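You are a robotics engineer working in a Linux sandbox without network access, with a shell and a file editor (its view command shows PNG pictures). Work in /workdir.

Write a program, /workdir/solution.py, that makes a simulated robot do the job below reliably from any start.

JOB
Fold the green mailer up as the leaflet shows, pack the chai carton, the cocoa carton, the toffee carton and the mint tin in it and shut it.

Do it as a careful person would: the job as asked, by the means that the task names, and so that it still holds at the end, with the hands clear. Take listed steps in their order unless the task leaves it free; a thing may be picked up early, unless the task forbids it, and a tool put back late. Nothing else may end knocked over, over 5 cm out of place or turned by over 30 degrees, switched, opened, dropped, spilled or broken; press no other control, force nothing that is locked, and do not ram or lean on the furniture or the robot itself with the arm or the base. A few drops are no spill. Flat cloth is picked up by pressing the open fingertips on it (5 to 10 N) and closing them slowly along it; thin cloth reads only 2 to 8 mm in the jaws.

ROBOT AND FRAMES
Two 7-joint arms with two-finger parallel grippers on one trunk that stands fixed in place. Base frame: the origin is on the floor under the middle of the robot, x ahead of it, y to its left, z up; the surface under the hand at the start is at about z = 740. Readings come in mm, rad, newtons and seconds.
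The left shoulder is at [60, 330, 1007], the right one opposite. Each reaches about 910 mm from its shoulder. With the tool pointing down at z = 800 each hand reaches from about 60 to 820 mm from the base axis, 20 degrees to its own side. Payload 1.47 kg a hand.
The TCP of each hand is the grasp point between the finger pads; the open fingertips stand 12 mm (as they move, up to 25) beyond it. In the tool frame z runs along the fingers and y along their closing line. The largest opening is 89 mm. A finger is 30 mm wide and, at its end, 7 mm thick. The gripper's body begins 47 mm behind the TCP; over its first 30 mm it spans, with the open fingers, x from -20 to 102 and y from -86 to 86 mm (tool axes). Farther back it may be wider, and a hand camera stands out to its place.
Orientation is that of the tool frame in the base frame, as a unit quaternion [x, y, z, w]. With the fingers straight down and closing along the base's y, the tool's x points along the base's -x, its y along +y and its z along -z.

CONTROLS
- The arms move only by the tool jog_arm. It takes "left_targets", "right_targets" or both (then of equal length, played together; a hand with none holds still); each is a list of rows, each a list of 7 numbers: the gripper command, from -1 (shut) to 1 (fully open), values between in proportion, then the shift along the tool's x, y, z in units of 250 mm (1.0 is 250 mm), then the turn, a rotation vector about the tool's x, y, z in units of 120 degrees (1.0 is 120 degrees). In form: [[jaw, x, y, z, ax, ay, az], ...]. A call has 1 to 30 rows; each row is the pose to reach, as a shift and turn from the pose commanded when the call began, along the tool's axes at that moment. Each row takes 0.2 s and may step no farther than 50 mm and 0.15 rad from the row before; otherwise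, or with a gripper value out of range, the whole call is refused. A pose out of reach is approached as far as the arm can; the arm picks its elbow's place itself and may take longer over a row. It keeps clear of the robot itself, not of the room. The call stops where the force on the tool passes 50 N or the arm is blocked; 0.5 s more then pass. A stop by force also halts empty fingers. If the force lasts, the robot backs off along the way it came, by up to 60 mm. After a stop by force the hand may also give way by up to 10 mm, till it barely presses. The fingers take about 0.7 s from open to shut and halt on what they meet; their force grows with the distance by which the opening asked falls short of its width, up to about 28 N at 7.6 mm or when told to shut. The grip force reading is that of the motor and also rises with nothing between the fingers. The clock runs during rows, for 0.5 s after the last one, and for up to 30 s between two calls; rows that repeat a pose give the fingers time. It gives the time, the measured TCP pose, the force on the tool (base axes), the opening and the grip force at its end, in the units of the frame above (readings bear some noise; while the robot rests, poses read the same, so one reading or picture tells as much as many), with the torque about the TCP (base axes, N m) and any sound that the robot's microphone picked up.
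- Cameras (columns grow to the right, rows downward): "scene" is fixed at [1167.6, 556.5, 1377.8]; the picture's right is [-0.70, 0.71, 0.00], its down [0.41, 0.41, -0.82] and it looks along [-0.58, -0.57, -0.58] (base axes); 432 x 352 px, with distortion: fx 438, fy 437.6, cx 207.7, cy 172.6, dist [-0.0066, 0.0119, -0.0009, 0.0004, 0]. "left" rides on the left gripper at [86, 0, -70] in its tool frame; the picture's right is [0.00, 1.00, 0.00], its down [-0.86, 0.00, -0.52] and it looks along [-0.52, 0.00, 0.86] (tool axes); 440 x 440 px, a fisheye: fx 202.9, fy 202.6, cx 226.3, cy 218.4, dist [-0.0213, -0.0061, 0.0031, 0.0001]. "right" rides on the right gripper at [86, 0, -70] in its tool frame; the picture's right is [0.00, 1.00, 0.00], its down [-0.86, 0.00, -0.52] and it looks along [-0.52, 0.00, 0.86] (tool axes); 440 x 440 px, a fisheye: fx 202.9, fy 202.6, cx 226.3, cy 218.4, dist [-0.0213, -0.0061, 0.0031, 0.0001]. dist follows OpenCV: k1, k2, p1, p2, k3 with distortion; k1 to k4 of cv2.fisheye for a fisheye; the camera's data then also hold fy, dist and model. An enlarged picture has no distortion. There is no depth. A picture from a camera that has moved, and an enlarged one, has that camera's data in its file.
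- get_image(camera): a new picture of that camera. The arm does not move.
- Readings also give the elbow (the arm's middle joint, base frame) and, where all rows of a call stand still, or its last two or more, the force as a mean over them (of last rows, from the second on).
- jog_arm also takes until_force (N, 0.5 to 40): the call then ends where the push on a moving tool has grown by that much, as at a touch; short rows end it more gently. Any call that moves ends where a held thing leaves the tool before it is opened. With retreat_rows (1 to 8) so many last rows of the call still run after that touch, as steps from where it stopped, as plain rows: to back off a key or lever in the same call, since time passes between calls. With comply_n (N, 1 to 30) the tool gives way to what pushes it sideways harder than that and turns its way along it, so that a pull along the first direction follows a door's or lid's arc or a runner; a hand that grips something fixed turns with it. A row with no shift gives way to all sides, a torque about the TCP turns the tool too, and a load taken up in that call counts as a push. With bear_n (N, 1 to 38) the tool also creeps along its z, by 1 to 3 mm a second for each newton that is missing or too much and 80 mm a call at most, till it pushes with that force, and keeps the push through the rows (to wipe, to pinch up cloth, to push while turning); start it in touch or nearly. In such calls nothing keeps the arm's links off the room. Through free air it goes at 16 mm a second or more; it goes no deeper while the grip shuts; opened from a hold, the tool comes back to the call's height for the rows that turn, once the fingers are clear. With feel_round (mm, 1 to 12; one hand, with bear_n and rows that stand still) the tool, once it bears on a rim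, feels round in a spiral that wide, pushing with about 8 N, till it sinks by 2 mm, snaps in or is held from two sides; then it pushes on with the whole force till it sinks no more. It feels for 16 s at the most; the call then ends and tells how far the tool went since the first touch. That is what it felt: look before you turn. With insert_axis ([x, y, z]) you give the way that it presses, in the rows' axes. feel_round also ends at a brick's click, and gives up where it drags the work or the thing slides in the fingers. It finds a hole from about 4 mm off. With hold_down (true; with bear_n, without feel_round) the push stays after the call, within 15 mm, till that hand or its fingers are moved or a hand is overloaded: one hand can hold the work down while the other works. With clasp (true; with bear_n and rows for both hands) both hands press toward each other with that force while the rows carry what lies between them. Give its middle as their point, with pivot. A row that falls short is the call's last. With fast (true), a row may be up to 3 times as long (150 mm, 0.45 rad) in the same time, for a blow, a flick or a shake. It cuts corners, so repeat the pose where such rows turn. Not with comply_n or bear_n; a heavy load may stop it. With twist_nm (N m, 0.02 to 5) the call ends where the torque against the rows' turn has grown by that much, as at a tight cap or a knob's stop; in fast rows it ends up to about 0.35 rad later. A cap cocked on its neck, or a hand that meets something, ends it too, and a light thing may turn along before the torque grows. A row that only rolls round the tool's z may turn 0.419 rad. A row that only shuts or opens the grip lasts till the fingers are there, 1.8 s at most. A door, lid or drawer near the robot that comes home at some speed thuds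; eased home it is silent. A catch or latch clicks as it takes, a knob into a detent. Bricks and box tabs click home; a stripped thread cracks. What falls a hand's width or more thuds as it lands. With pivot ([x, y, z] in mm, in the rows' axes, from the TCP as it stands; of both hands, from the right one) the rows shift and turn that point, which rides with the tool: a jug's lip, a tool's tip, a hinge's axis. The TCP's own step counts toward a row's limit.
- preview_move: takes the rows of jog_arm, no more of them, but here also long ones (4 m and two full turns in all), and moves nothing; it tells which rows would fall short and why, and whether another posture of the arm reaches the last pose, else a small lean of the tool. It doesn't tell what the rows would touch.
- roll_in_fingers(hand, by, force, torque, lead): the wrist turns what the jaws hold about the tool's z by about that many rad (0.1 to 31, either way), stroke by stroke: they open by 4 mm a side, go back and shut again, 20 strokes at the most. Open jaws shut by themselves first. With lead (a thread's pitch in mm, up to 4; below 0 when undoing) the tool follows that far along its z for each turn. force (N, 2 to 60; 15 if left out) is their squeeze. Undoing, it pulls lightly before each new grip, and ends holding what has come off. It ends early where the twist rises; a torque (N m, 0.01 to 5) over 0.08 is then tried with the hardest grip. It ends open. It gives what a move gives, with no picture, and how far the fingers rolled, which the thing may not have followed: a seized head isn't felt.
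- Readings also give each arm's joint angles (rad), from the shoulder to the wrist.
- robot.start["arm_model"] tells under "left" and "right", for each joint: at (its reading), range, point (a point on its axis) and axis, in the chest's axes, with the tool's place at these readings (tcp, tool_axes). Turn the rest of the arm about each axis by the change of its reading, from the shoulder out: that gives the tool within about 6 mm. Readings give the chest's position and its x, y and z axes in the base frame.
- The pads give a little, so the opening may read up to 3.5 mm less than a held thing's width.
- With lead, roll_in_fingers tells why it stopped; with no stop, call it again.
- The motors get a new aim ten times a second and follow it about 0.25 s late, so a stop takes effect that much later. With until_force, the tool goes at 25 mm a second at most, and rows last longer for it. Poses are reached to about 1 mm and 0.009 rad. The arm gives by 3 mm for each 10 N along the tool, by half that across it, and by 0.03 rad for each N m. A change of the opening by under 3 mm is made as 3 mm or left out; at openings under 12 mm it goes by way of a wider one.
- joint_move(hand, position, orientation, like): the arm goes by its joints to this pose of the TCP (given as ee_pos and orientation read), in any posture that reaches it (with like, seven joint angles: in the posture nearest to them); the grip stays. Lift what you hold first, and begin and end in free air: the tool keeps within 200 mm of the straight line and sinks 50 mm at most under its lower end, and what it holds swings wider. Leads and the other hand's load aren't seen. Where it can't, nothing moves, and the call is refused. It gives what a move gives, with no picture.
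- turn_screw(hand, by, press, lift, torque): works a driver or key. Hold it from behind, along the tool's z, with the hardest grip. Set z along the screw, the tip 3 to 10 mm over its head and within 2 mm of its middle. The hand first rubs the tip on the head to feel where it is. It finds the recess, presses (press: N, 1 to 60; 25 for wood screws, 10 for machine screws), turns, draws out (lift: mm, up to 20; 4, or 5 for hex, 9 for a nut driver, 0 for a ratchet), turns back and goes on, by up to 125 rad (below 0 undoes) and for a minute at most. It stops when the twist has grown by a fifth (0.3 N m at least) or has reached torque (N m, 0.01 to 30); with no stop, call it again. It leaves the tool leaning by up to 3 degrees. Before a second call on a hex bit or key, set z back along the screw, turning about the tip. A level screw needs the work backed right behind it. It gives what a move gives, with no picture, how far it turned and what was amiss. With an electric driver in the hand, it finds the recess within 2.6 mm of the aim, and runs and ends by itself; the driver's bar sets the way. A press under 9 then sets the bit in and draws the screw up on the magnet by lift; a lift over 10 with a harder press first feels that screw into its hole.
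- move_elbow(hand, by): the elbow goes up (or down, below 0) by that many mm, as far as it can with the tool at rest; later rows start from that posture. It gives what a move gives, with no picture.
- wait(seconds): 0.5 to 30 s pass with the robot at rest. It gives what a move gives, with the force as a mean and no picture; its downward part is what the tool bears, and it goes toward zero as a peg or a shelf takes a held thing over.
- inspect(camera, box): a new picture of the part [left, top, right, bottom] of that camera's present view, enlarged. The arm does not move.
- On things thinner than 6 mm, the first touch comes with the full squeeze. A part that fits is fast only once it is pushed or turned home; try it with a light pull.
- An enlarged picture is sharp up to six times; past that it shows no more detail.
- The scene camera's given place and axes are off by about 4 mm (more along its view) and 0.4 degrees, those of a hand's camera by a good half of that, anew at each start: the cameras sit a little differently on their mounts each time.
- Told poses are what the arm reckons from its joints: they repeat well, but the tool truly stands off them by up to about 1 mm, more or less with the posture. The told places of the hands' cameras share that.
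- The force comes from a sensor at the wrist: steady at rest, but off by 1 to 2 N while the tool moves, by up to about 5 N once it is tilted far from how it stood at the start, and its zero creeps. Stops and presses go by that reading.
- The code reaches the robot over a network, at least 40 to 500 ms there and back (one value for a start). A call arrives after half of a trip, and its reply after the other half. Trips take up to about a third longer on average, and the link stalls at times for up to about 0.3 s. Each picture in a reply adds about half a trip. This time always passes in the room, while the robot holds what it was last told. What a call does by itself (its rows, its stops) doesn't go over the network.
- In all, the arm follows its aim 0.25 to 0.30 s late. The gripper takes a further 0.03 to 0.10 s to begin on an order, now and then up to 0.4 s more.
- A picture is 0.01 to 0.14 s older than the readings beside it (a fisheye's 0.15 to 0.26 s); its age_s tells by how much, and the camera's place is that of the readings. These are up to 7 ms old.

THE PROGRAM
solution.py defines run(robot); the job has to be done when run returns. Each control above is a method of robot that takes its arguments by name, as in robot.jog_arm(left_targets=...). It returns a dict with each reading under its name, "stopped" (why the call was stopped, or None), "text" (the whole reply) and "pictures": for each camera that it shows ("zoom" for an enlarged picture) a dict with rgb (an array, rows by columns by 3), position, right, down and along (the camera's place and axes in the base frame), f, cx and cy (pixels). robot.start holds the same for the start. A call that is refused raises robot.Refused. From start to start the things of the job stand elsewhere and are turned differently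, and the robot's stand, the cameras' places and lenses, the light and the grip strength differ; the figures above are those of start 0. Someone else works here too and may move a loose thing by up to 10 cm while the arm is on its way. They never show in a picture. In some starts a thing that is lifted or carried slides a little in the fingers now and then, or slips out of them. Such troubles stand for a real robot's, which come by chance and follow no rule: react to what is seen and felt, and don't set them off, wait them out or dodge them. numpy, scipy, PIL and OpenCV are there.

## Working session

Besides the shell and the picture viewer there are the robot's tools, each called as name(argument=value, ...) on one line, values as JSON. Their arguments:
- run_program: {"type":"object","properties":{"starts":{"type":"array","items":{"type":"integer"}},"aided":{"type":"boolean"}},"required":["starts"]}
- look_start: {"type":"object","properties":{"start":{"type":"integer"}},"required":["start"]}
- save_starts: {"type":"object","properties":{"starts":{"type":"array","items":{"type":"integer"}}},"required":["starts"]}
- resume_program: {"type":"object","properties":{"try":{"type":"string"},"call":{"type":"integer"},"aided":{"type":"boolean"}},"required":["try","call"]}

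Start 0 reads:
time: 0.0
left_ee_pos: [419.7, 195.0, 1081.2]
left_orientation: [-0.001, 1.0, 0.001, 0.0]
left_ft_force: [0.0, 0.0, 0.0]
left_moment: [0.0, 0.0, 0.0]
left_opening: 88.9
left_gripper_force: 0.1
left_joint angles: [1.114, -0.403, -0.604, 2.03, -0.227, 1.454, -2.566]
left_elbow: [53.0, 411.0, 1292.8]
right_ee_pos: [511.9, -234.7, 993.6]
right_orientation: [-0.001, 1.0, 0.0, 0.0]
right_ft_force: [0.0, 0.0, 0.0]
right_moment: [0.0, 0.0, 0.0]
right_opening: 88.9
right_gripper_force: 0.0
right_joint angles: [0.23, -0.044, -0.023, 2.012, -0.002, 1.173, -2.934]
right_elbow: [99.1, -321.9, 1301.9]
chest position: [0.0, -0.0, 1007.0]
chest axes: [[1.0, 0.0004, 0.0], [-0.0004, 1.0, 0.0], [0.0, 0.0, 1.0]]
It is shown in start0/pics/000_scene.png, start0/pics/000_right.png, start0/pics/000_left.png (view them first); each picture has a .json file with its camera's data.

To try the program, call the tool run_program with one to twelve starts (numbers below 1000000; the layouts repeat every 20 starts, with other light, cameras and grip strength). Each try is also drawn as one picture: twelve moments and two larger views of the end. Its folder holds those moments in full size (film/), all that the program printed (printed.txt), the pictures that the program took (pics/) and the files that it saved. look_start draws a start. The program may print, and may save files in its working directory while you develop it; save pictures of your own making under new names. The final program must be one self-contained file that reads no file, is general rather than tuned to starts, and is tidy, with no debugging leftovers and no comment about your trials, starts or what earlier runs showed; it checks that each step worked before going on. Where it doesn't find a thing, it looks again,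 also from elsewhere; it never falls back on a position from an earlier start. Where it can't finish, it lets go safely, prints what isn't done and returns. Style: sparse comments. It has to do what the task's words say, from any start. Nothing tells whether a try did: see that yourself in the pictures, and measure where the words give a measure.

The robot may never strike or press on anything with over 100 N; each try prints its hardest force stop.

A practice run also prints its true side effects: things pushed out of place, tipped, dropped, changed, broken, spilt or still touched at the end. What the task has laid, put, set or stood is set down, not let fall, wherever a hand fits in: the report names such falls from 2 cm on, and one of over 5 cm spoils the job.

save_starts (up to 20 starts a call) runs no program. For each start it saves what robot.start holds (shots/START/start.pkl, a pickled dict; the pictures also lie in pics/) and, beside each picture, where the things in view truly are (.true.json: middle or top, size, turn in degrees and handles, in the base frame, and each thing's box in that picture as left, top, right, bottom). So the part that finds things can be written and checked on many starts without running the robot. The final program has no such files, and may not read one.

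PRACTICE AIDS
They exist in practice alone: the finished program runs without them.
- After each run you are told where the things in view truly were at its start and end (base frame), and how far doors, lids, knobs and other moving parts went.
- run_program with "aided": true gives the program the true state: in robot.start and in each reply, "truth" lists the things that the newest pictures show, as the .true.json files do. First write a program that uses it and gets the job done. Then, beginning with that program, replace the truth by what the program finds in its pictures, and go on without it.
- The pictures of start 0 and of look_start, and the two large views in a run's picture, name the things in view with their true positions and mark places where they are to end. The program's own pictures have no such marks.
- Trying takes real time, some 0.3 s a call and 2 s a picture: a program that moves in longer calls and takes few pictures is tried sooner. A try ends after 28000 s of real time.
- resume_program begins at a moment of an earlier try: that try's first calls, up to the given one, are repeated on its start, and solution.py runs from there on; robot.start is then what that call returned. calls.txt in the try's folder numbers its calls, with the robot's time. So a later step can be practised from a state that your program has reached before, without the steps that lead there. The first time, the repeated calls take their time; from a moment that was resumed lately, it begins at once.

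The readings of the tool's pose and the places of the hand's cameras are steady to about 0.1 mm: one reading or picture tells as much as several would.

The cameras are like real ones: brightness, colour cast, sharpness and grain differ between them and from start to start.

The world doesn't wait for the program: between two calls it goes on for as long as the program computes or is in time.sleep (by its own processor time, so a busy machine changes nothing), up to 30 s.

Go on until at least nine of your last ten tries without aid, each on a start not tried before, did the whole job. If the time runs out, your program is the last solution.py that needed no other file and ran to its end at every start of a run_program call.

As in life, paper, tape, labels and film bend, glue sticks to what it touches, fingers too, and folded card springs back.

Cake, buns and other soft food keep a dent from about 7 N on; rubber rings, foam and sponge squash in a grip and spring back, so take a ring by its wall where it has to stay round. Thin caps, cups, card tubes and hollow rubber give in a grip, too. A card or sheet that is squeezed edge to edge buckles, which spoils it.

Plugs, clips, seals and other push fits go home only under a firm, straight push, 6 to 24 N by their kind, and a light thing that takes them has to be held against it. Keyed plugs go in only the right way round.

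```bash
cd /workdir && ls -laR . | head -50 && cat start0/pics/*.json && nproc && python3 -V
```

```text
.:
total 16
drwxr-xr-x  4 agent agent 4096 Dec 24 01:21 .
drwxr-xr-x 22 root  root  4096 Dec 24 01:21 ..
drwxr-xr-x  2 agent agent 4096 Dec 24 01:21 pics
drwxr-xr-x  3 agent agent 4096 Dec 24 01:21 start0

./pics:
total 8
drwxr-xr-x 2 agent agent 4096 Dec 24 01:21 .
drwxr-xr-x 4 agent agent 4096 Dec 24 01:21 ..

./start0:
total 12
drwxr-xr-x 3 agent agent 4096 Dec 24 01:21 .
drwxr-xr-x 4 agent agent 4096 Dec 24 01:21 ..
drwxr-xr-x 2 agent agent 4096 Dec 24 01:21 pics

./start0/pics:
total 760
drwxr-xr-x 2 agent agent   4096 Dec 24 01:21 .
drwxr-xr-x 3 agent agent   4096 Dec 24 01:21 ..
-rw-r--r-- 1 agent agent    266 Jan  1  1970 000_left.json
-rw-r--r-- 1 agent agent 251229 Jan  1  1970 000_left.png
-rw-r--r-- 1 agent agent    272 Jan  1  1970 000_right.json
-rw-r--r-- 1 agent agent 275099 Jan  1  1970 000_right.png
-rw-r--r-- 1 agent agent    275 Jan  1  1970 000_scene.json
-rw-r--r-- 1 agent agent 221802 Jan  1  1970 000_scene.png
{"position": [334.7, 194.8, 1152.0], "right": [-0.0017, 1.0, 0.0014], "down": [0.8567, 0.0008, 0.516], "along": [0.516, 0.002, -0.8567], "f": 202.9, "cx": 226.3, "cy": 218.4, "fy": 202.6, "dist": [-0.0213, -0.0061, 0.0031, 0.0001], "model": "fisheye", "age_s": 0.19}{"position": [425.8, -233.8, 1063.9], "right": [-0.0017, 1.0, -0.0004], "down": [0.8565, 0.0016, 0.5161], "along": [0.5161, 0.0006, -0.8565], "f": 202.9, "cx": 226.3, "cy": 218.4, "fy": 202.6, "dist": [-0.0213, -0.0061, 0.0031, 0.0001], "model": "fisheye", "age_s": 0.183}{"position": [1167.6, 556.5, 1377.8], "right": [-0.7021, 0.712, 0.0], "down": [0.4113, 0.4056, -0.8163], "along": [-0.5812, -0.5732, -0.5776], "f": 438.0, "cx": 207.7, "cy": 172.6, "fy": 437.6, "dist": [-0.0066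, 0.0119, -0.0009, 0.0004, 0], "model": "radial", "age_s": 0.112}2
Python 3.13.15
```

View /workdir/start0/pics/000_scene.png

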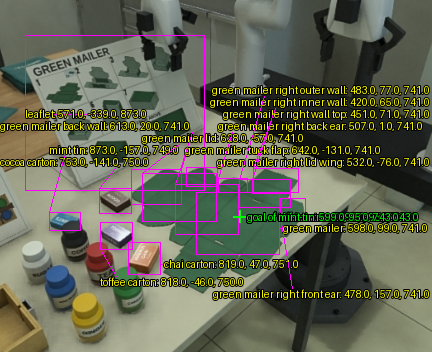

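View /workdir/start0/pics/000_right.png

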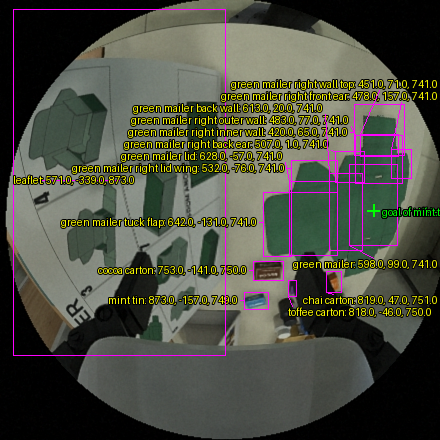

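View /workdir/start0/pics/000_left.png

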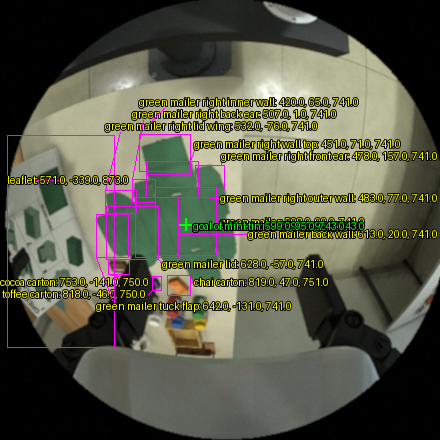

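save_starts(starts=[0,1,2,3,4,5,6,7,8,9,10,11,12,13,14,15,16,17,18,19])

```text
shots/0: start.pkl, pics/000_scene.true.json, pics/000_right.true.json, pics/000_left.true.json
shots/1: start.pkl, pics/000_scene.true.json, pics/000_right.true.json, pics/000_left.true.json
shots/2: start.pkl, pics/000_scene.true.json, pics/000_right.true.json, pics/000_left.true.json
shots/3: start.pkl, pics/000_scene.true.json, pics/000_right.true.json, pics/000_left.true.json
shots/4: start.pkl, pics/000_scene.true.json, pics/000_right.true.json, pics/000_left.true.json
shots/5: start.pkl, pics/000_scene.true.json, pics/000_right.true.json, pics/000_left.true.json
shots/6: start.pkl, pics/000_scene.true.json, pics/000_right.true.json, pics/000_left.true.json
shots/7: start.pkl, pics/000_scene.true.json, pics/000_right.true.json, pics/000_left.true.json
shots/8: start.pkl, pics/000_scene.true.json, pics/000_right.true.json, pics/000_left.true.json
shots/9: start.pkl, pics/000_scene.true.json, pics/000_right.true.json, pics/000_left.true.json
shots/10: start.pkl, pics/000_scene.true.json, pics/000_right.true.json, pics/000_left.true.json
shots/11: start.pkl, pics/000_scene.true.json, pics/000_right.true.json, pics/000_left.true.json
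shots/12: start.pkl, pics/000_scene.true.json, pics/000_right.true.json, pics/000_left.true.json
shots/13: start.pkl, pics/000_scene.true.json, pics/000_right.true.json, pics/000_left.true.json
shots/14: start.pkl, pics/000_scene.true.json, pics/000_right.true.json, pics/000_left.true.json
shots/15: start.pkl, pics/000_scene.true.json, pics/000_right.true.json, pics/000_left.true.json
shots/16: start.pkl, pics/000_scene.true.json, pics/000_right.true.json, pics/000_left.true.json
shots/17: start.pkl, pics/000_scene.true.json, pics/000_right.true.json, pics/000_left.true.json
shots/18: start.pkl, pics/000_scene.true.json, pics/000_right.true.json, pics/000_left.true.json
shots/19: start.pkl, pics/000_scene.true.json, pics/000_right.true.json, pics/000_left.true.json
```

```bash
cd /workdir && ls -R shots/0; for c in scene left right; do python3 -c "
import json;d=json.load(open('shots/0/pics/000_$c.true.json'))
print(type(d))
if isinstance(d,dict):
    for k,v in d.items():
        if isinstance(v,list):
            print(k)
            for e in v: print('  ',e)
        else: print(k,v)
else:
    for e in d: print(e)
"; done; python3 -c "
import pickle
d=pickle.load(open('shots/0/start.pkl','rb'))
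for k,v in d.items():
    if k=='pictures':
        for c,p in v.items(): print(c,{a:(b if a!='rgb' else b.shape) for a,b in p.items()})
    else: print(k,v)
"; pip list 2>/dev/null
```

```text
shots/0:
pics
start.pkl

shots/0/pics:
000_left.json
000_left.png
000_left.true.json
000_right.json
000_right.png
000_right.true.json
000_scene.json
000_scene.png
000_scene.true.json
<class 'dict'>
time_s 0.0
things
   {'name': 'green mailer', 'centre': [598.0, 99.0, 741.0], 'size': [176.0, 103.0, 3.0], 'yaw': -169.0, 'tilt': 0, 'foot_top_z': [740.0, 743.0], 'box': [196, 192, 279, 254]}
   {'name': 'chai carton', 'centre': [819.0, 47.0, 751.0], 'size': [58.0, 40.0, 22.0], 'yaw': -152.0, 'tilt': 0, 'foot_top_z': [740.0, 762.0], 'box': [128, 242, 160, 274]}
   {'name': 'green mailer inside', 'top': [599.0, 95.0, 743.0], 'size': [132.0, 76.0], 'yaw': -169.0}
   {'name': 'cocoa carton', 'centre': [753.0, -141.0, 750.0], 'size': [60.0, 40.0, 20.0], 'yaw': -87.0, 'tilt': 0, 'foot_top_z': [740.0, 760.0], 'box': [99, 188, 131, 213]}
   {'name': 'toffee carton', 'centre': [818.0, -46.0, 750.0], 'size': [55.0, 36.0, 20.0], 'yaw': 98.0, 'tilt': 0, 'foot_top_z': [740.0, 760.0], 'box': [100, 222, 132, 249]}
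   {'name': 'mint tin', 'centre': [873.0, -157.0, 749.0], 'size': [54.0, 36.0, 18.0], 'yaw': -69.0, 'tilt': 0, 'foot_top_z': [740.0, 758.0], 'box': [49, 212, 80, 230]}
   {'name': 'leaflet', 'centre': [571.0, -339.0, 873.0], 'size': [420.0, 193.0, 265.0], 'yaw': -180.0, 'tilt': 0, 'foot_top_z': [740.0, 1005.0], 'box': [25, 35, 204, 190]}
   {'name': 'green mailer right lid wing', 'centre': [532.0, -76.0, 741.0], 'handles': [[514.0, -90.0, 741.0]], 'moves': 'turns', 'axis': [-0.19, 0.98, 0.0], 'pivot': [552.0, -70.0, 741.0], 'now': 0.0, 'shut_open': [90.0, 0.0], 'box': [186, 167, 217, 186]}
   {'name': 'green mailer tuck flap', 'centre': [642.0, -131.0, 741.0], 'handles': [[645.0, -148.0, 741.0]], 'moves': 'turns', 'axis': [-0.98, -0.19, 0.0], 'pivot': [637.0, -106.0, 741.0], 'now': -0.0, 'shut_open': [90.0, 0.0], 'box': [131, 169, 181, 204]}
   {'name': 'green mailer lid', 'centre': [628.0, -57.0, 741.0], 'moves': 'turns', 'axis': [-0.98, -0.19, 0.0], 'pivot': [619.0, -8.0, 741.0], 'now': -0.0, 'shut_open': [90.0, 0.0], 'box': [142, 173, 216, 221]}
   {'name': 'green mailer right back ear', 'centre': [507.0, 1.0, 741.0], 'handles': [[490.0, 2.0, 741.0]], 'moves': 'turns', 'axis': [-0.19, 0.98, 0.0], 'pivot': [530.0, 4.0, 741.0], 'now': 0.0, 'shut_open': [90.0, 0.0], 'box': [218, 178, 247, 192]}
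   {'name': 'green mailer right front ear', 'centre': [478.0, 157.0, 741.0], 'handles': [[462.0, 150.0, 741.0]], 'moves': 'turns', 'axis': [-0.19, 0.98, 0.0], 'pivot': [500.0, 163.0, 741.0], 'now': -0.0, 'shut_open': [90.0, 0.0], 'box': [280, 198, 305, 217]}
   {'name': 'green mailer right wall top', 'centre': [451.0, 71.0, 741.0], 'moves': 'turns', 'axis': [-0.19, 0.98, 0.0], 'pivot': [454.0, 72.0, 741.0], 'now': -0.0, 'shut_open': [90.0, 0.0], 'box': [252, 179, 290, 193]}
   {'name': 'green mailer right inner wall', 'centre': [420.0, 65.0, 741.0], 'handles': [[400.0, 61.0, 741.0]], 'moves': 'turns', 'axis': [-0.19, 0.98, 0.0], 'pivot': [448.0, 71.0, 741.0], 'now': -0.0, 'shut_open': [90.0, 0.0], 'box': [253, 168, 298, 192]}
   {'name': 'green mailer right outer wall', 'centre': [483.0, 77.0, 741.0], 'moves': 'turns', 'axis': [-0.19, 0.98, 0.0], 'pivot': [511.0, 83.0, 741.0], 'now': -0.0, 'shut_open': [90.0, 0.0], 'box': [239, 179, 290, 207]}
   {'name': 'green mailer back wall', 'centre': [613.0, 20.0, 741.0], 'moves': 'turns', 'axis': [-0.98, -0.19, 0.0], 'pivot': [608.0, 49.0, 741.0], 'now': -0.0, 'shut_open': [90.0, 0.0], 'box': [175, 184, 238, 234]}
<class 'dict'>
time_s 0.0
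things
   {'name': 'green mailer', 'centre': [598.0, 99.0, 741.0], 'size': [176.0, 103.0, 3.0], 'yaw': -169.0, 'tilt': 0, 'foot_top_z': [740.0, 743.0], 'box': [155, 187, 216, 255]}
   {'name': 'chai carton', 'centre': [819.0, 47.0, 751.0], 'size': [58.0, 40.0, 22.0], 'yaw': -152.0, 'tilt': 0, 'foot_top_z': [740.0, 762.0], 'box': [167, 275, 190, 295]}
   {'name': 'green mailer inside', 'top': [599.0, 95.0, 743.0], 'size': [132.0, 76.0], 'yaw': -169.0}
   {'name': 'cocoa carton', 'centre': [753.0, -141.0, 750.0], 'size': [60.0, 40.0, 20.0], 'yaw': -87.0, 'tilt': 0, 'foot_top_z': [740.0, 760.0], 'box': [108, 259, 129, 274]}
   {'name': 'toffee carton', 'centre': [818.0, -46.0, 750.0], 'size': [55.0, 36.0, 20.0], 'yaw': 98.0, 'tilt': 0, 'foot_top_z': [740.0, 760.0], 'box': [152, 276, 161, 290]}
   {'name': 'mint tin', 'centre': [873.0, -157.0, 749.0], 'size': [54.0, 36.0, 18.0], 'yaw': -69.0, 'tilt': 0, 'foot_top_z': [740.0, 758.0]}
   {'name': 'leaflet', 'centre': [571.0, -339.0, 873.0], 'size': [420.0, 193.0, 265.0], 'yaw': -180.0, 'tilt': 0, 'foot_top_z': [740.0, 1005.0], 'box': [7, 135, 114, 347]}
   {'name': 'green mailer right lid wing', 'centre': [532.0, -76.0, 741.0], 'handles': [[514.0, -90.0, 741.0]], 'moves': 'turns', 'axis': [-0.19, 0.98, 0.0], 'pivot': [552.0, -70.0, 741.0], 'now': 0.0, 'shut_open': [90.0, 0.0], 'box': [105, 190, 136, 213]}
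   {'name': 'green mailer tuck flap', 'centre': [642.0, -131.0, 741.0], 'handles': [[645.0, -148.0, 741.0]], 'moves': 'turns', 'axis': [-0.98, -0.19, 0.0], 'pivot': [637.0, -106.0, 741.0], 'now': -0.0, 'shut_open': [90.0, 0.0], 'box': [96, 214, 128, 257]}
   {'name': 'green mailer lid', 'centre': [628.0, -57.0, 741.0], 'moves': 'turns', 'axis': [-0.98, -0.19, 0.0], 'pivot': [619.0, -8.0, 741.0], 'now': -0.0, 'shut_open': [90.0, 0.0], 'box': [106, 206, 158, 259]}
   {'name': 'green mailer right back ear', 'centre': [507.0, 1.0, 741.0], 'handles': [[490.0, 2.0, 741.0]], 'moves': 'turns', 'axis': [-0.19, 0.98, 0.0], 'pivot': [530.0, 4.0, 741.0], 'now': 0.0, 'shut_open': [90.0, 0.0], 'box': [132, 179, 155, 202]}
   {'name': 'green mailer right front ear', 'centre': [478.0, 157.0, 741.0], 'handles': [[462.0, 150.0, 741.0]], 'moves': 'turns', 'axis': [-0.19, 0.98, 0.0], 'pivot': [500.0, 163.0, 741.0], 'now': -0.0, 'shut_open': [90.0, 0.0], 'box': [195, 165, 224, 189]}
   {'name': 'green mailer right wall top', 'centre': [451.0, 71.0, 741.0], 'moves': 'turns', 'axis': [-0.19, 0.98, 0.0], 'pivot': [454.0, 72.0, 741.0], 'now': -0.0, 'shut_open': [90.0, 0.0], 'box': [147, 161, 190, 174]}
   {'name': 'green mailer right inner wall', 'centre': [420.0, 65.0, 741.0], 'handles': [[400.0, 61.0, 741.0]], 'moves': 'turns', 'axis': [-0.19, 0.98, 0.0], 'pivot': [448.0, 71.0, 741.0], 'now': -0.0, 'shut_open': [90.0, 0.0], 'box': [139, 134, 190, 171]}
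   {'name': 'green mailer right outer wall', 'centre': [483.0, 77.0, 741.0], 'moves': 'turns', 'axis': [-0.19, 0.98, 0.0], 'pivot': [511.0, 83.0, 741.0], 'now': -0.0, 'shut_open': [90.0, 0.0], 'box': [146, 161, 198, 197]}
   {'name': 'green mailer back wall', 'centre': [613.0, 20.0, 741.0], 'moves': 'turns', 'axis': [-0.98, -0.19, 0.0], 'pivot': [608.0, 49.0, 741.0], 'now': -0.0, 'shut_open': [90.0, 0.0], 'box': [135, 197, 178, 257]}
<class 'dict'>
time_s 0.0
things
   {'name': 'green mailer', 'centre': [598.0, 99.0, 741.0], 'size': [176.0, 103.0, 3.0], 'yaw': -169.0, 'tilt': 0, 'foot_top_z': [740.0, 743.0], 'box': [349, 164, 397, 245]}
   {'name': 'chai carton', 'centre': [819.0, 47.0, 751.0], 'size': [58.0, 40.0, 22.0], 'yaw': -152.0, 'tilt': 0, 'foot_top_z': [740.0, 762.0], 'box': [326, 271, 341, 292]}
   {'name': 'green mailer inside', 'top': [599.0, 95.0, 743.0], 'size': [132.0, 76.0], 'yaw': -169.0}
   {'name': 'cocoa carton', 'centre': [753.0, -141.0, 750.0], 'size': [60.0, 40.0, 20.0], 'yaw': -87.0, 'tilt': 0, 'foot_top_z': [740.0, 760.0], 'box': [253, 261, 283, 280]}
   {'name': 'toffee carton', 'centre': [818.0, -46.0, 750.0], 'size': [55.0, 36.0, 20.0], 'yaw': 98.0, 'tilt': 0, 'foot_top_z': [740.0, 760.0], 'box': [288, 280, 296, 296]}
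   {'name': 'mint tin', 'centre': [873.0, -157.0, 749.0], 'size': [54.0, 36.0, 18.0], 'yaw': -69.0, 'tilt': 0, 'foot_top_z': [740.0, 758.0], 'box': [244, 292, 268, 309]}
   {'name': 'leaflet', 'centre': [571.0, -339.0, 873.0], 'size': [420.0, 193.0, 265.0], 'yaw': -180.0, 'tilt': 0, 'foot_top_z': [740.0, 1005.0], 'box': [13, 9, 225, 355]}
   {'name': 'green mailer right lid wing', 'centre': [532.0, -76.0, 741.0], 'handles': [[514.0, -90.0, 741.0]], 'moves': 'turns', 'axis': [-0.19, 0.98, 0.0], 'pivot': [552.0, -70.0, 741.0], 'now': 0.0, 'shut_open': [90.0, 0.0], 'box': [291, 160, 337, 192]}
   {'name': 'green mailer tuck flap', 'centre': [642.0, -131.0, 741.0], 'handles': [[645.0, -148.0, 741.0]], 'moves': 'turns', 'axis': [-0.98, -0.19, 0.0], 'pivot': [637.0, -106.0, 741.0], 'now': -0.0, 'shut_open': [90.0, 0.0], 'box': [263, 192, 291, 256]}
   {'name': 'green mailer lid', 'centre': [628.0, -57.0, 741.0], 'moves': 'turns', 'axis': [-0.98, -0.19, 0.0], 'pivot': [619.0, -8.0, 741.0], 'now': -0.0, 'shut_open': [90.0, 0.0], 'box': [289, 181, 337, 255]}
   {'name': 'green mailer right back ear', 'centre': [507.0, 1.0, 741.0], 'handles': [[490.0, 2.0, 741.0]], 'moves': 'turns', 'axis': [-0.19, 0.98, 0.0], 'pivot': [530.0, 4.0, 741.0], 'now': 0.0, 'shut_open': [90.0, 0.0], 'box': [335, 151, 364, 182]}
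   {'name': 'green mailer right front ear', 'centre': [478.0, 157.0, 741.0], 'handles': [[462.0, 150.0, 741.0]], 'moves': 'turns', 'axis': [-0.19, 0.98, 0.0], 'pivot': [500.0, 163.0, 741.0], 'now': -0.0, 'shut_open': [90.0, 0.0], 'box': [391, 149, 411, 178]}
   {'name': 'green mailer right wall top', 'centre': [451.0, 71.0, 741.0], 'moves': 'turns', 'axis': [-0.19, 0.98, 0.0], 'pivot': [454.0, 72.0, 741.0], 'now': -0.0, 'shut_open': [90.0, 0.0], 'box': [360, 134, 398, 156]}
   {'name': 'green mailer right inner wall', 'centre': [420.0, 65.0, 741.0], 'handles': [[400.0, 61.0, 741.0]], 'moves': 'turns', 'axis': [-0.19, 0.98, 0.0], 'pivot': [448.0, 71.0, 741.0], 'now': -0.0, 'shut_open': [90.0, 0.0], 'box': [354, 104, 404, 155]}
   {'name': 'green mailer right outer wall', 'centre': [483.0, 77.0, 741.0], 'moves': 'turns', 'axis': [-0.19, 0.98, 0.0], 'pivot': [511.0, 83.0, 741.0], 'now': -0.0, 'shut_open': [90.0, 0.0], 'box': [355, 135, 402, 183]}
   {'name': 'green mailer back wall', 'centre': [613.0, 20.0, 741.0], 'moves': 'turns', 'axis': [-0.98, -0.19, 0.0], 'pivot': [608.0, 49.0, 741.0], 'now': -0.0, 'shut_open': [90.0, 0.0], 'box': [329, 173, 362, 250]}
stopped None
text time: 0.0
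left_ee_pos: [419.7, 195.0, 1081.2]
left_orientation: [-0.001, 1.0, 0.001, 0.0]
left_ft_force: [0.0, 0.0, 0.0]
left_moment: [0.0, 0.0, 0.0]
left_opening: 88.9
left_gripper_force: 0.1
left_joint angles: [1.114, -0.403, -0.604, 2.03, -0.227, 1.454, -2.566]
left_elbow: [53.0, 411.0, 1292.8]
right_ee_pos: [511.9, -234.7, 993.6]
right_orientation: [-0.001, 1.0, 0.0, 0.0]
right_ft_force: [0.0, 0.0, 0.0]
right_moment: [0.0, 0.0, 0.0]
right_opening: 88.9
right_gripper_force: 0.0
right_joint angles: [0.23, -0.044, -0.023, 2.012, -0.002, 1.173, -2.934]
right_elbow: [99.1, -321.9, 1301.9]
chest position: [0.0, -0.0, 1007.0]
chest axes: [[1.0, 0.0004, 0.0], [-0.0004, 1.0, 0.0], [0.0, 0.0, 1.0]]
time 0.0
left_ee_pos [419.7, 195.0, 1081.2]
left_orientation [-0.001, 1.0, 0.001, 0.0]
left_ft_force [0.0, 0.0, 0.0]
left_moment [0.0, 0.0, 0.0]
left_opening 88.9
left_gripper_force 0.1
left_joint angles [1.114, -0.403, -0.604, 2.03, -0.227, 1.454, -2.566]
left_elbow [53.0, 411.0, 1292.8]
right_ee_pos [511.9, -234.7, 993.6]
right_orientation [-0.001, 1.0, 0.0, 0.0]
right_ft_force [0.0, 0.0, 0.0]
right_moment [0.0, 0.0, 0.0]
right_opening 88.9
right_gripper_force 0.0
right_joint angles [0.23, -0.044, -0.023, 2.012, -0.002, 1.173, -2.934]
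right_elbow [99.1, -321.9, 1301.9]
chest position [0.0, -0.0, 1007.0]
chest axes [[1.0, 0.0004, 0.0], [-0.0004, 1.0, 0.0], [0.0, 0.0, 1.0]]
scene {'position': array([1167.6,  556.5, 1377.8]), 'right': array([-0.7021,  0.712 ,  0.    ]), 'down': array([ 0.4113,  0.4056, -0.8163]), 'along': array([-0.5812, -0.5732, -0.5776]), 'f': 438.0, 'cx': 207.7, 'cy': 172.6, 'fy': 437.6, 'dist': array([-0.0066,  0.0119, -0.0009,  0.0004,  0.    ]), 'model': 'radial', 'age_s': 0.112, 'rgb': (352, 432, 3)}
right {'position': array([ 425.8, -233.8, 1063.9]), 'right': array([-1.7e-03,  1.0e+00, -4.0e-04]), 'down': array([0.8565, 0.0016, 0.5161]), 'along': array([ 5.161e-01,  6.000e-04, -8.565e-01]), 'f': 202.9, 'cx': 226.3, 'cy': 218.4, 'fy': 202.6, 'dist': array([-0.0213, -0.0061,  0.0031,  0.0001]), 'model': 'fisheye', 'age_s': 0.183, 'rgb': (440, 440, 3)}
left {'position': array([ 334.7,  194.8, 1152. ]), 'right': array([-0.0017,  1.    ,  0.0014]), 'down': array([8.567e-01, 8.000e-04, 5.160e-01]), 'along': array([ 0.516 ,  0.002 , -0.8567]), 'f': 202.9, 'cx': 226.3, 'cy': 218.4, 'fy': 202.6, 'dist': array([-0.0213, -0.0061,  0.0031,  0.0001]), 'model': 'fisheye', 'age_s': 0.19, 'rgb': (440, 440, 3)}
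arm_model {'left': {'at': [1.11317, -0.40352, -0.60441, 2.02947, -0.22742, 1.45351, -2.56633], 'range': [[-3.05433, 3.05433], [-2.02458, 2.05949], [-3.05433, 3.05433], [-0.05236, 3.15905], [-3.05433, 3.05433], [-1.65806, 3.10669], [-3.05433, 3.05433]], 'point': [[60.0, 330.0, 0.0], [60.0, 330.0, 0.0], [9.2, 433.2, 269.5], [53.5, 410.7, 286.4], [356.0, 235.7, 321.2], [356.0, 235.7, 321.2], [419.7, 194.5, 224.1]], 'axis': [[0.0, 0.0, -1.0], [0.8971, 0.4418, 0.0], [0.1735, -0.3522, -0.9197], [0.5073, 0.8324, -0.2231], [-0.8337, 0.5396, 0.1176], [0.5434, 0.8395, 0.0009], [0.0001, -0.0011, 1.0]], 'slides': [False, False, False, False, False, False, False], 'tcp': [419.7, 194.7, 74.3], 'tool_axes': [[-1.0, -0.0008, 0.0001], [-0.0008, 1.0, 0.0011], [-0.0001, 0.0011, -1.0]]}, 'right': {'at': [0.23091, -0.04346, -0.02269, 2.01271, -0.00157, 1.17234, -2.9339], 'range': [[-3.05433, 3.05433], [-2.02458, 2.05949], [-3.05433, 3.05433], [-0.05236, 3.15905], [-3.05433, 3.05433], [-1.65806, 3.10669], [-3.05433, 3.05433]], 'point': [[60.0, -330.0, 0.0], [60.0, -330.0, 0.0], [47.6, -332.9, 292.7], [98.9, -322.1, 295.0], [437.2, -250.6, 233.6], [437.2, -250.6, 233.6], [511.6, -234.9, 136.6]], 'axis': [[0.0, 0.0, 1.0], [-0.2288, 0.9735, 0.0], [-0.0423, -0.0099, 0.9991], [-0.2066, 0.9784, 0.001], [0.9017, 0.1908, -0.3879], [-0.2072, 0.9783, -0.0005], [0.0002, -0.0005, -1.0]], 'slides': [False, False, False, False, False, False, False], 'tcp': [511.6, -234.9, -13.2], 'tool_axes': [[-1.0, -0.0011, -0.0002], [-0.0011, 1.0, -0.0005], [0.0002, -0.0005, -1.0]]}}
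```

```bash
cd /workdir && cat > summ.py <<'E'
import json,pickle,numpy as np
for s in range(20):
    T={}
    for c in ['scene','left','right']:
        for t in json.load(open(f'shots/{s}/pics/000_{c}.true.json'))['things']: T[t['name']]=t
    d=pickle.load(open(f'shots/{s}/start.pkl','rb'))
    print(s,'L',d['left_ee_pos'],'R',d['right_ee_pos'],d['pictures']['scene']['position'], d['chest position'])
    for n,t in T.items():
        if 'size' in t: print('    ',n,t.get('centre',t.get('top')),t['size'],t['yaw'],t.get('foot_top_z'))
    print('    ',[n[13:] for n,t in T.items() if 'size' not in t])
E
python3 summ.py
python3 -c "
import pickle,numpy as np
from PIL import Image
for k in range(2):
  ims=[pickle.load(open(f'shots/{s}/start.pkl','rb'))['pictures']['scene']['rgb'] for s in range(k*12,min(20,k*12+12))]
  W=Image.new('RGB',(432*4,352*3))
  for i,im in enumerate(ims): W.paste(Image.fromarray(im),(432*(i%4),352*(i//4)))
  W.save(f'pics/scenes{k}.png')
"
```

```text
0 L [419.7, 195.0, 1081.2] R [511.9, -234.7, 993.6] [1167.6  556.5 1377.8] [0.0, -0.0, 1007.0]
     green mailer [598.0, 99.0, 741.0] [176.0, 103.0, 3.0] -169.0 [740.0, 743.0]
     chai carton [819.0, 47.0, 751.0] [58.0, 40.0, 22.0] -152.0 [740.0, 762.0]
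     green mailer inside [599.0, 95.0, 743.0] [132.0, 76.0] -169.0 None
     cocoa carton [753.0, -141.0, 750.0] [60.0, 40.0, 20.0] -87.0 [740.0, 760.0]
     toffee carton [818.0, -46.0, 750.0] [55.0, 36.0, 20.0] 98.0 [740.0, 760.0]
     mint tin [873.0, -157.0, 749.0] [54.0, 36.0, 18.0] -69.0 [740.0, 758.0]
     leaflet [571.0, -339.0, 873.0] [420.0, 193.0, 265.0] -180.0 [740.0, 1005.0]
     ['right lid wing', 'tuck flap', 'lid', 'right back ear', 'right front ear', 'right wall top', 'right inner wall', 'right outer wall', 'back wall']
1 L [396.3, 238.7, 1074.5] R [431.8, -165.6, 1045.2] [1340.   513.9 1721.6] [-0.0, 0.1, 1007.1]
     green mailer [497.0, 28.0, 741.0] [176.0, 103.0, 3.0] 155.0 [740.0, 743.0]
     chai carton [798.0, 111.0, 751.0] [58.0, 40.0, 22.0] -144.0 [740.0, 762.0]
     green mailer inside [495.0, 24.0, 743.0] [132.0, 76.0] 155.0 None
     cocoa carton [688.0, 152.0, 750.0] [60.0, 40.0, 20.0] 146.0 [740.0, 760.0]
     toffee carton [766.0, -128.0, 750.0] [55.0, 36.0, 20.0] 83.0 [740.0, 760.0]
     mint tin [798.0, 31.0, 749.0] [54.0, 36.0, 18.0] 78.0 [740.0, 758.0]
     leaflet [554.0, -332.0, 873.0] [420.0, 193.0, 265.0] -175.0 [740.0, 1005.0]
     ['tuck flap', 'lid', 'left lid wing', 'back wall', 'right lid wing', 'left back ear', 'right front ear', 'right back ear', 'right inner wall']
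2 L [449.3, 111.9, 1012.8] R [424.8, -181.7, 1081.1] [1359.2  173.  1820.6] [0.0, 0.2, 1007.1]
     green mailer [559.0, -13.0, 741.0] [176.0, 103.0, 3.0] 175.0 [740.0, 743.0]
     chai carton [789.0, 96.0, 751.0] [58.0, 40.0, 22.0] 172.0 [740.0, 762.0]
     green mailer inside [558.0, -17.0, 743.0] [132.0, 76.0] 175.0 None
     cocoa carton [823.0, -92.0, 750.0] [60.0, 40.0, 20.0] 50.0 [740.0, 760.0]
     toffee carton [806.0, -215.0, 750.0] [55.0, 36.0, 20.0] -107.0 [740.0, 760.0]
     mint tin [719.0, -179.0, 749.0] [54.0, 36.0, 18.0] 124.0 [740.0, 758.0]
     ['right front ear', 'right outer wall', 'right wall top', 'front wall', 'right inner wall', 'right back ear', 'right lid wing', 'back wall', 'left front ear', 'lid']
3 L [479.6, 235.0, 1002.0] R [375.3, -112.9, 1077.4] [1244.4  195.4 1424.4] [0.1, -0.1, 1006.9]
     green mailer [502.0, 108.0, 741.0] [176.0, 103.0, 3.0] 176.0 [740.0, 743.0]
     chai carton [775.0, 148.0, 751.0] [58.0, 40.0, 22.0] 76.0 [740.0, 762.0]
     green mailer inside [502.0, 104.0, 743.0] [132.0, 76.0] 176.0 None
     cocoa carton [749.0, -79.0, 750.0] [60.0, 40.0, 20.0] -170.0 [740.0, 760.0]
     toffee carton [772.0, -7.0, 750.0] [55.0, 36.0, 20.0] 163.0 [740.0, 760.0]
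     mint tin [654.0, -178.0, 749.0] [54.0, 36.0, 18.0] 172.0 [740.0, 758.0]
     ['front wall', 'right front ear', 'left front ear', 'right outer wall', 'right wall top', 'left outer wall', 'right inner wall', 'back wall', 'right back ear', 'left wall top']
4 L [427.4, 177.1, 1074.8] R [431.6, -165.8, 1020.4] [1363.9  764.2 1497.1] [-0.0, 0.2, 1007.0]
     green mailer [506.0, 83.0, 741.0] [176.0, 103.0, 3.0] 177.0 [740.0, 743.0]
     chai carton [814.0, 161.0, 751.0] [58.0, 40.0, 22.0] 113.0 [740.0, 762.0]
     green mailer inside [505.0, 79.0, 743.0] [132.0, 76.0] 177.0 None
     cocoa carton [710.0, -47.0, 750.0] [60.0, 40.0, 20.0] 23.0 [740.0, 760.0]
     toffee carton [791.0, -142.0, 750.0] [55.0, 36.0, 20.0] 22.0 [740.0, 760.0]
     mint tin [798.0, 66.0, 749.0] [54.0, 36.0, 18.0] 85.0 [740.0, 758.0]
     leaflet [541.0, -317.0, 873.0] [420.0, 193.0, 265.0] -179.0 [740.0, 1005.0]
     ['tuck flap', 'right lid wing', 'lid', 'right back ear', 'back wall', 'right front ear', 'left lid wing', 'front wall', 'right outer wall']
5 L [373.0, 119.0, 1080.7] R [438.2, -149.0, 1059.0] [1071.7  330.3 1620.2] [-0.1, -0.0, 1007.0]
     green mailer [476.0, 83.0, 741.0] [176.0, 103.0, 3.0] 175.0 [740.0, 743.0]
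     chai carton [761.0, -144.0, 751.0] [58.0, 40.0, 22.0] -167.0 [740.0, 762.0]
     green mailer inside [475.0, 79.0, 743.0] [132.0, 76.0] 175.0 None
     cocoa carton [780.0, 99.0, 750.0] [60.0, 40.0, 20.0] -168.0 [740.0, 760.0]
     toffee carton [676.0, -38.0, 750.0] [55.0, 36.0, 20.0] 179.0 [740.0, 760.0]
     mint tin [890.0, -154.0, 749.0] [54.0, 36.0, 18.0] -101.0 [740.0, 758.0]
     leaflet [510.0, -322.0, 873.0] [420.0, 193.0, 265.0] -180.0 [740.0, 1005.0]
     ['tuck flap', 'lid', 'right lid wing', 'right outer wall', 'right wall top', 'right front ear', 'left lid wing', 'right inner wall', 'back wall']
6 L [429.0, 173.8, 1042.8] R [443.9, -131.1, 1043.2] [ 901.2  323.6 1554.9] [0.1, -0.1, 1006.9]
     green mailer [487.0, 80.0, 741.0] [176.0, 103.0, 3.0] 138.0 [740.0, 743.0]
     chai carton [740.0, 166.0, 751.0] [58.0, 40.0, 22.0] 54.0 [740.0, 762.0]
     green mailer inside [484.0, 77.0, 743.0] [132.0, 76.0] 138.0 None
     cocoa carton [757.0, -4.0, 750.0] [60.0, 40.0, 20.0] 4.0 [740.0, 760.0]
     toffee carton [649.0, -152.0, 750.0] [55.0, 36.0, 20.0] -141.0 [740.0, 760.0]
     mint tin [730.0, -115.0, 749.0] [54.0, 36.0, 18.0] 166.0 [740.0, 758.0]
     leaflet [546.0, -329.0, 873.0] [420.0, 193.0, 265.0] -174.0 [740.0, 1005.0]
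     ['left lid wing', 'right outer wall', 'right front ear', 'right wall top', 'right inner wall', 'left back ear', 'right back ear', 'lid', 'front wall']
7 L [453.0, 94.9, 1038.0] R [389.0, -251.8, 1083.3] [1140.1  234.1 1568.4] [0.1, -0.0, 1007.0]
     green mailer [521.0, -86.0, 741.0] [176.0, 103.0, 3.0] 30.0 [740.0, 743.0]
     chai carton [881.0, -280.0, 751.0] [58.0, 40.0, 22.0] -121.0 [740.0, 762.0]
     green mailer inside [519.0, -82.0, 743.0] [132.0, 76.0] 30.0 None
     cocoa carton [799.0, -17.0, 750.0] [60.0, 40.0, 20.0] 133.0 [740.0, 760.0]
     toffee carton [817.0, -117.0, 750.0] [55.0, 36.0, 20.0] 93.0 [740.0, 760.0]
     mint tin [719.0, -222.0, 749.0] [54.0, 36.0, 18.0] -20.0 [740.0, 758.0]
     leaflet [499.0, -416.0, 873.0] [420.0, 193.0, 265.0] 179.0 [740.0, 1005.0]
     ['lid', 'tuck flap', 'right lid wing', 'back wall', 'left lid wing', 'right back ear', 'left back ear', 'left inner wall', 'left front ear']
8 L [461.9, 36.0, 1012.2] R [374.9, -271.6, 1067.1] [1214.5  189.1 1445.7] [0.2, 0.1, 1006.9]
     green mailer [488.0, -58.0, 741.0] [176.0, 103.0, 3.0] -179.0 [740.0, 743.0]
     chai carton [711.0, -154.0, 751.0] [58.0, 40.0, 22.0] 68.0 [740.0, 762.0]
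     green mailer inside [488.0, -62.0, 743.0] [132.0, 76.0] -179.0 None
     cocoa carton [888.0, -259.0, 750.0] [60.0, 40.0, 20.0] 91.0 [740.0, 760.0]
     toffee carton [725.0, -268.0, 750.0] [55.0, 36.0, 20.0] 114.0 [740.0, 760.0]
     mint tin [810.0, -225.0, 749.0] [54.0, 36.0, 18.0] -132.0 [740.0, 758.0]
     ['front wall', 'right front ear', 'left front ear', 'right outer wall', 'right wall top', 'left outer wall', 'back wall', 'right inner wall', 'right lid wing', 'right back ear']
9 L [442.8, 134.1, 1052.4] R [417.3, -200.5, 1082.5] [ 986.9  346.3 1571.3] [0.0, 0.0, 1007.0]
     green mailer [508.0, -51.0, 741.0] [176.0, 103.0, 3.0] 26.0 [740.0, 743.0]
     chai carton [821.0, 71.0, 751.0] [58.0, 40.0, 22.0] 111.0 [740.0, 762.0]
     green mailer inside [506.0, -47.0, 743.0] [132.0, 76.0] 26.0 None
     cocoa carton [814.0, -291.0, 750.0] [60.0, 40.0, 20.0] -136.0 [740.0, 760.0]
     toffee carton [774.0, -83.0, 750.0] [55.0, 36.0, 20.0] -56.0 [740.0, 760.0]
     mint tin [766.0, -209.0, 749.0] [54.0, 36.0, 18.0] -36.0 [740.0, 758.0]
     leaflet [509.0, -394.0, 873.0] [420.0, 193.0, 265.0] -175.0 [740.0, 1005.0]
     ['lid', 'tuck flap', 'right lid wing', 'back wall', 'left lid wing', 'right back ear', 'left front ear', 'left wall top', 'left outer wall']
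10 L [428.3, 175.4, 1015.0] R [417.1, -200.7, 1048.4] [1011.6  416.5 1610.4] [-0.1, 0.1, 1007.0]
     green mailer [629.0, 88.0, 741.0] [176.0, 103.0, 3.0] 48.0 [740.0, 743.0]
     chai carton [877.0, 187.0, 751.0] [58.0, 40.0, 22.0] 166.0 [740.0, 762.0]
     green mailer inside [626.0, 90.0, 743.0] [132.0, 76.0] 48.0 None
     cocoa carton [823.0, -1.0, 750.0] [60.0, 40.0, 20.0] 124.0 [740.0, 760.0]
     toffee carton [803.0, -198.0, 750.0] [55.0, 36.0, 20.0] 148.0 [740.0, 760.0]
     mint tin [747.0, -95.0, 749.0] [54.0, 36.0, 18.0] -2.0 [740.0, 758.0]
     leaflet [530.0, -343.0, 873.0] [420.0, 193.0, 265.0] -179.0 [740.0, 1005.0]
     ['left lid wing', 'tuck flap', 'lid', 'left back ear', 'back wall', 'right lid wing', 'left outer wall', 'right back ear', 'left wall top']
11 L [439.6, 144.5, 1005.8] R [532.2, -245.2, 991.5] [1358.6  317.3 1845.6] [0.1, 0.2, 1007.2]
     green mailer [519.0, 27.0, 741.0] [176.0, 103.0, 3.0] -176.0 [740.0, 743.0]
     chai carton [895.0, 85.0, 751.0] [58.0, 40.0, 22.0] -79.0 [740.0, 762.0]
     green mailer inside [519.0, 23.0, 743.0] [132.0, 76.0] -176.0 None
     cocoa carton [817.0, 12.0, 750.0] [60.0, 40.0, 20.0] 172.0 [740.0, 760.0]
     toffee carton [723.0, -213.0, 750.0] [55.0, 36.0, 20.0] -119.0 [740.0, 760.0]
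     mint tin [707.0, -91.0, 749.0] [54.0, 36.0, 18.0] -19.0 [740.0, 758.0]
     leaflet [582.0, -430.0, 873.0] [420.0, 193.0, 265.0] 179.0 [740.0, 1005.0]
     ['tuck flap', 'right front ear', 'lid', 'front wall', 'right lid wing', 'left lid wing', 'right outer wall', 'right wall top', 'right inner wall']
12 L [431.5, 166.8, 1038.2] R [434.6, -159.4, 1010.8] [1199.1  172.3 1443.3] [0.2, -0.2, 1007.0]
     green mailer [610.0, 74.0, 741.0] [176.0, 103.0, 3.0] 67.0 [740.0, 743.0]
     chai carton [813.0, 168.0, 751.0] [58.0, 40.0, 22.0] 165.0 [740.0, 762.0]
     green mailer inside [606.0, 75.0, 743.0] [132.0, 76.0] 67.0 None
     cocoa carton [811.0, 38.0, 750.0] [60.0, 40.0, 20.0] 162.0 [740.0, 760.0]
     toffee carton [776.0, -57.0, 750.0] [55.0, 36.0, 20.0] 162.0 [740.0, 760.0]
     mint tin [743.0, -146.0, 749.0] [54.0, 36.0, 18.0] -93.0 [740.0, 758.0]
     leaflet [579.0, -322.0, 873.0] [420.0, 193.0, 265.0] -178.0 [740.0, 1005.0]
     ['left inner wall', 'tuck flap', 'lid', 'left wall top', 'right lid wing', 'left lid wing', 'back wall', 'left back ear', 'left outer wall']
13 L [548.6, 304.6, 1007.6] R [431.6, -167.2, 1050.9] [  49.4  174.2 1500.5] [0.1, -0.2, 1007.1]
     green mailer [500.0, 158.0, 741.0] [176.0, 103.0, 3.0] -178.0 [740.0, 743.0]
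     chai carton [818.0, 135.0, 751.0] [58.0, 40.0, 22.0] -131.0 [740.0, 762.0]
     green mailer inside [500.0, 154.0, 743.0] [132.0, 76.0] -178.0 None
     cocoa carton [672.0, -167.0, 750.0] [60.0, 40.0, 20.0] -156.0 [740.0, 760.0]
     toffee carton [842.0, -145.0, 750.0] [55.0, 36.0, 20.0] -173.0 [740.0, 760.0]
     mint tin [718.0, 16.0, 749.0] [54.0, 36.0, 18.0] 24.0 [740.0, 758.0]
     leaflet [597.0, -337.0, 873.0] [420.0, 193.0, 265.0] 177.0 [740.0, 1005.0]
     ['left front ear', 'front wall', 'left outer wall', 'left wall top', 'right front ear', 'left inner wall', 'tuck flap', 'right outer wall', 'right lid wing']
14 L [427.6, 177.9, 1007.6] R [427.9, -176.7, 1010.6] [ 982.3  448.9 1570.7] [0.1, -0.0, 1007.1]
     green mailer [535.0, 80.0, 741.0] [176.0, 103.0, 3.0] -169.0 [740.0, 743.0]
     chai carton [807.0, -165.0, 751.0] [58.0, 40.0, 22.0] -14.0 [740.0, 762.0]
     green mailer inside [536.0, 76.0, 743.0] [132.0, 76.0] -169.0 None
     cocoa carton [815.0, 82.0, 750.0] [60.0, 40.0, 20.0] -63.0 [740.0, 760.0]
     toffee carton [850.0, 178.0, 750.0] [55.0, 36.0, 20.0] -92.0 [740.0, 760.0]
     mint tin [796.0, -40.0, 749.0] [54.0, 36.0, 18.0] 173.0 [740.0, 758.0]
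     leaflet [556.0, -337.0, 873.0] [420.0, 193.0, 265.0] -176.0 [740.0, 1005.0]
     ['right front ear', 'front wall', 'right lid wing', 'right outer wall', 'right wall top', 'right inner wall', 'tuck flap', 'right back ear', 'lid']
15 L [431.4, 169.0, 997.2] R [451.7, -271.2, 1022.7] [1207.3  385.1 1351.9] [0.1, 0.1, 1006.9]
     green mailer [565.0, 4.0, 741.0] [176.0, 103.0, 3.0] 41.0 [740.0, 743.0]
     chai carton [737.0, -76.0, 751.0] [58.0, 40.0, 22.0] -86.0 [740.0, 762.0]
     green mailer inside [562.0, 7.0, 743.0] [132.0, 76.0] 41.0 None
     cocoa carton [814.0, -73.0, 750.0] [60.0, 40.0, 20.0] 79.0 [740.0, 760.0]
     toffee carton [717.0, -267.0, 750.0] [55.0, 36.0, 20.0] -94.0 [740.0, 760.0]
     mint tin [680.0, -164.0, 749.0] [54.0, 36.0, 18.0] 36.0 [740.0, 758.0]
     leaflet [513.0, -429.0, 873.0] [420.0, 193.0, 265.0] 176.0 [740.0, 1005.0]
     ['tuck flap', 'lid', 'right lid wing', 'left lid wing', 'back wall', 'right back ear', 'left back ear', 'left inner wall', 'left front ear']
16 L [399.4, 233.7, 1079.6] R [436.7, -153.2, 1045.8] [1167.6  460.5 1435.6] [0.0, -0.1, 1007.2]
     green mailer [623.0, 38.0, 741.0] [176.0, 103.0, 3.0] 101.0 [740.0, 743.0]
     chai carton [850.0, 76.0, 751.0] [58.0, 40.0, 22.0] 135.0 [740.0, 762.0]
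     green mailer inside [619.0, 37.0, 743.0] [132.0, 76.0] 101.0 None
     cocoa carton [792.0, -52.0, 750.0] [60.0, 40.0, 20.0] -126.0 [740.0, 760.0]
     toffee carton [923.0, 232.0, 750.0] [55.0, 36.0, 20.0] -65.0 [740.0, 760.0]
     mint tin [860.0, -184.0, 749.0] [54.0, 36.0, 18.0] 154.0 [740.0, 758.0]
     leaflet [588.0, -276.0, 873.0] [420.0, 193.0, 265.0] 177.0 [740.0, 1005.0]
     ['left lid wing', 'left back ear', 'tuck flap', 'lid', 'right lid wing', 'back wall', 'left wall top', 'right back ear', 'left inner wall']
17 L [409.9, 214.7, 1083.1] R [414.6, -206.6, 1043.0] [1205.1  333.2 1881.3] [-0.0, -0.0, 1006.9]
     green mailer [447.0, 65.0, 741.0] [176.0, 103.0, 3.0] 157.0 [740.0, 743.0]
     chai carton [767.0, 6.0, 751.0] [58.0, 40.0, 22.0] 3.0 [740.0, 762.0]
     green mailer inside [446.0, 61.0, 743.0] [132.0, 76.0] 157.0 None
     cocoa carton [664.0, -119.0, 750.0] [60.0, 40.0, 20.0] 152.0 [740.0, 760.0]
     toffee carton [817.0, -86.0, 750.0] [55.0, 36.0, 20.0] 84.0 [740.0, 760.0]
     mint tin [674.0, 156.0, 749.0] [54.0, 36.0, 18.0] 37.0 [740.0, 758.0]
     leaflet [613.0, -301.0, 873.0] [420.0, 193.0, 265.0] -179.0 [740.0, 1005.0]
     ['tuck flap', 'left lid wing', 'lid', 'right front ear', 'left back ear', 'front wall', 'back wall', 'right lid wing', 'right outer wall']
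18 L [428.7, 173.9, 1059.3] R [419.9, -194.2, 1055.2] [1062.   414.1 1489.1] [-0.1, 0.1, 1007.0]
     green mailer [543.0, 45.0, 741.0] [176.0, 103.0, 3.0] 178.0 [740.0, 743.0]
     chai carton [750.0, 139.0, 751.0] [58.0, 40.0, 22.0] 95.0 [740.0, 762.0]
     green mailer inside [543.0, 41.0, 743.0] [132.0, 76.0] 178.0 None
     cocoa carton [807.0, -36.0, 750.0] [60.0, 40.0, 20.0] 136.0 [740.0, 760.0]
     toffee carton [827.0, -174.0, 750.0] [55.0, 36.0, 20.0] -116.0 [740.0, 760.0]
     mint tin [712.0, -78.0, 749.0] [54.0, 36.0, 18.0] -126.0 [740.0, 758.0]
     leaflet [511.0, -338.0, 873.0] [420.0, 193.0, 265.0] 177.0 [740.0, 1005.0]
     ['right front ear', 'right lid wing', 'tuck flap', 'right outer wall', 'front wall', 'right wall top', 'lid', 'right inner wall', 'right back ear']
19 L [491.7, 248.3, 1051.1] R [437.6, -151.2, 1032.4] [1248.6  823.5 1581.9] [-0.0, 0.0, 1006.9]
     green mailer [504.0, 48.0, 741.0] [176.0, 103.0, 3.0] 147.0 [740.0, 743.0]
     chai carton [766.0, 135.0, 751.0] [58.0, 40.0, 22.0] -157.0 [740.0, 762.0]
     green mailer inside [502.0, 44.0, 743.0] [132.0, 76.0] 147.0 None
     cocoa carton [679.0, 159.0, 750.0] [60.0, 40.0, 20.0] -88.0 [740.0, 760.0]
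     toffee carton [785.0, -103.0, 750.0] [55.0, 36.0, 20.0] 154.0 [740.0, 760.0]
     mint tin [814.0, 41.0, 749.0] [54.0, 36.0, 18.0] -12.0 [740.0, 758.0]
     leaflet [528.0, -313.0, 873.0] [420.0, 193.0, 265.0] -176.0 [740.0, 1005.0]
     ['tuck flap', 'left lid wing', 'lid', 'back wall', 'right front ear', 'left back ear', 'right lid wing', 'front wall', 'right outer wall']
```

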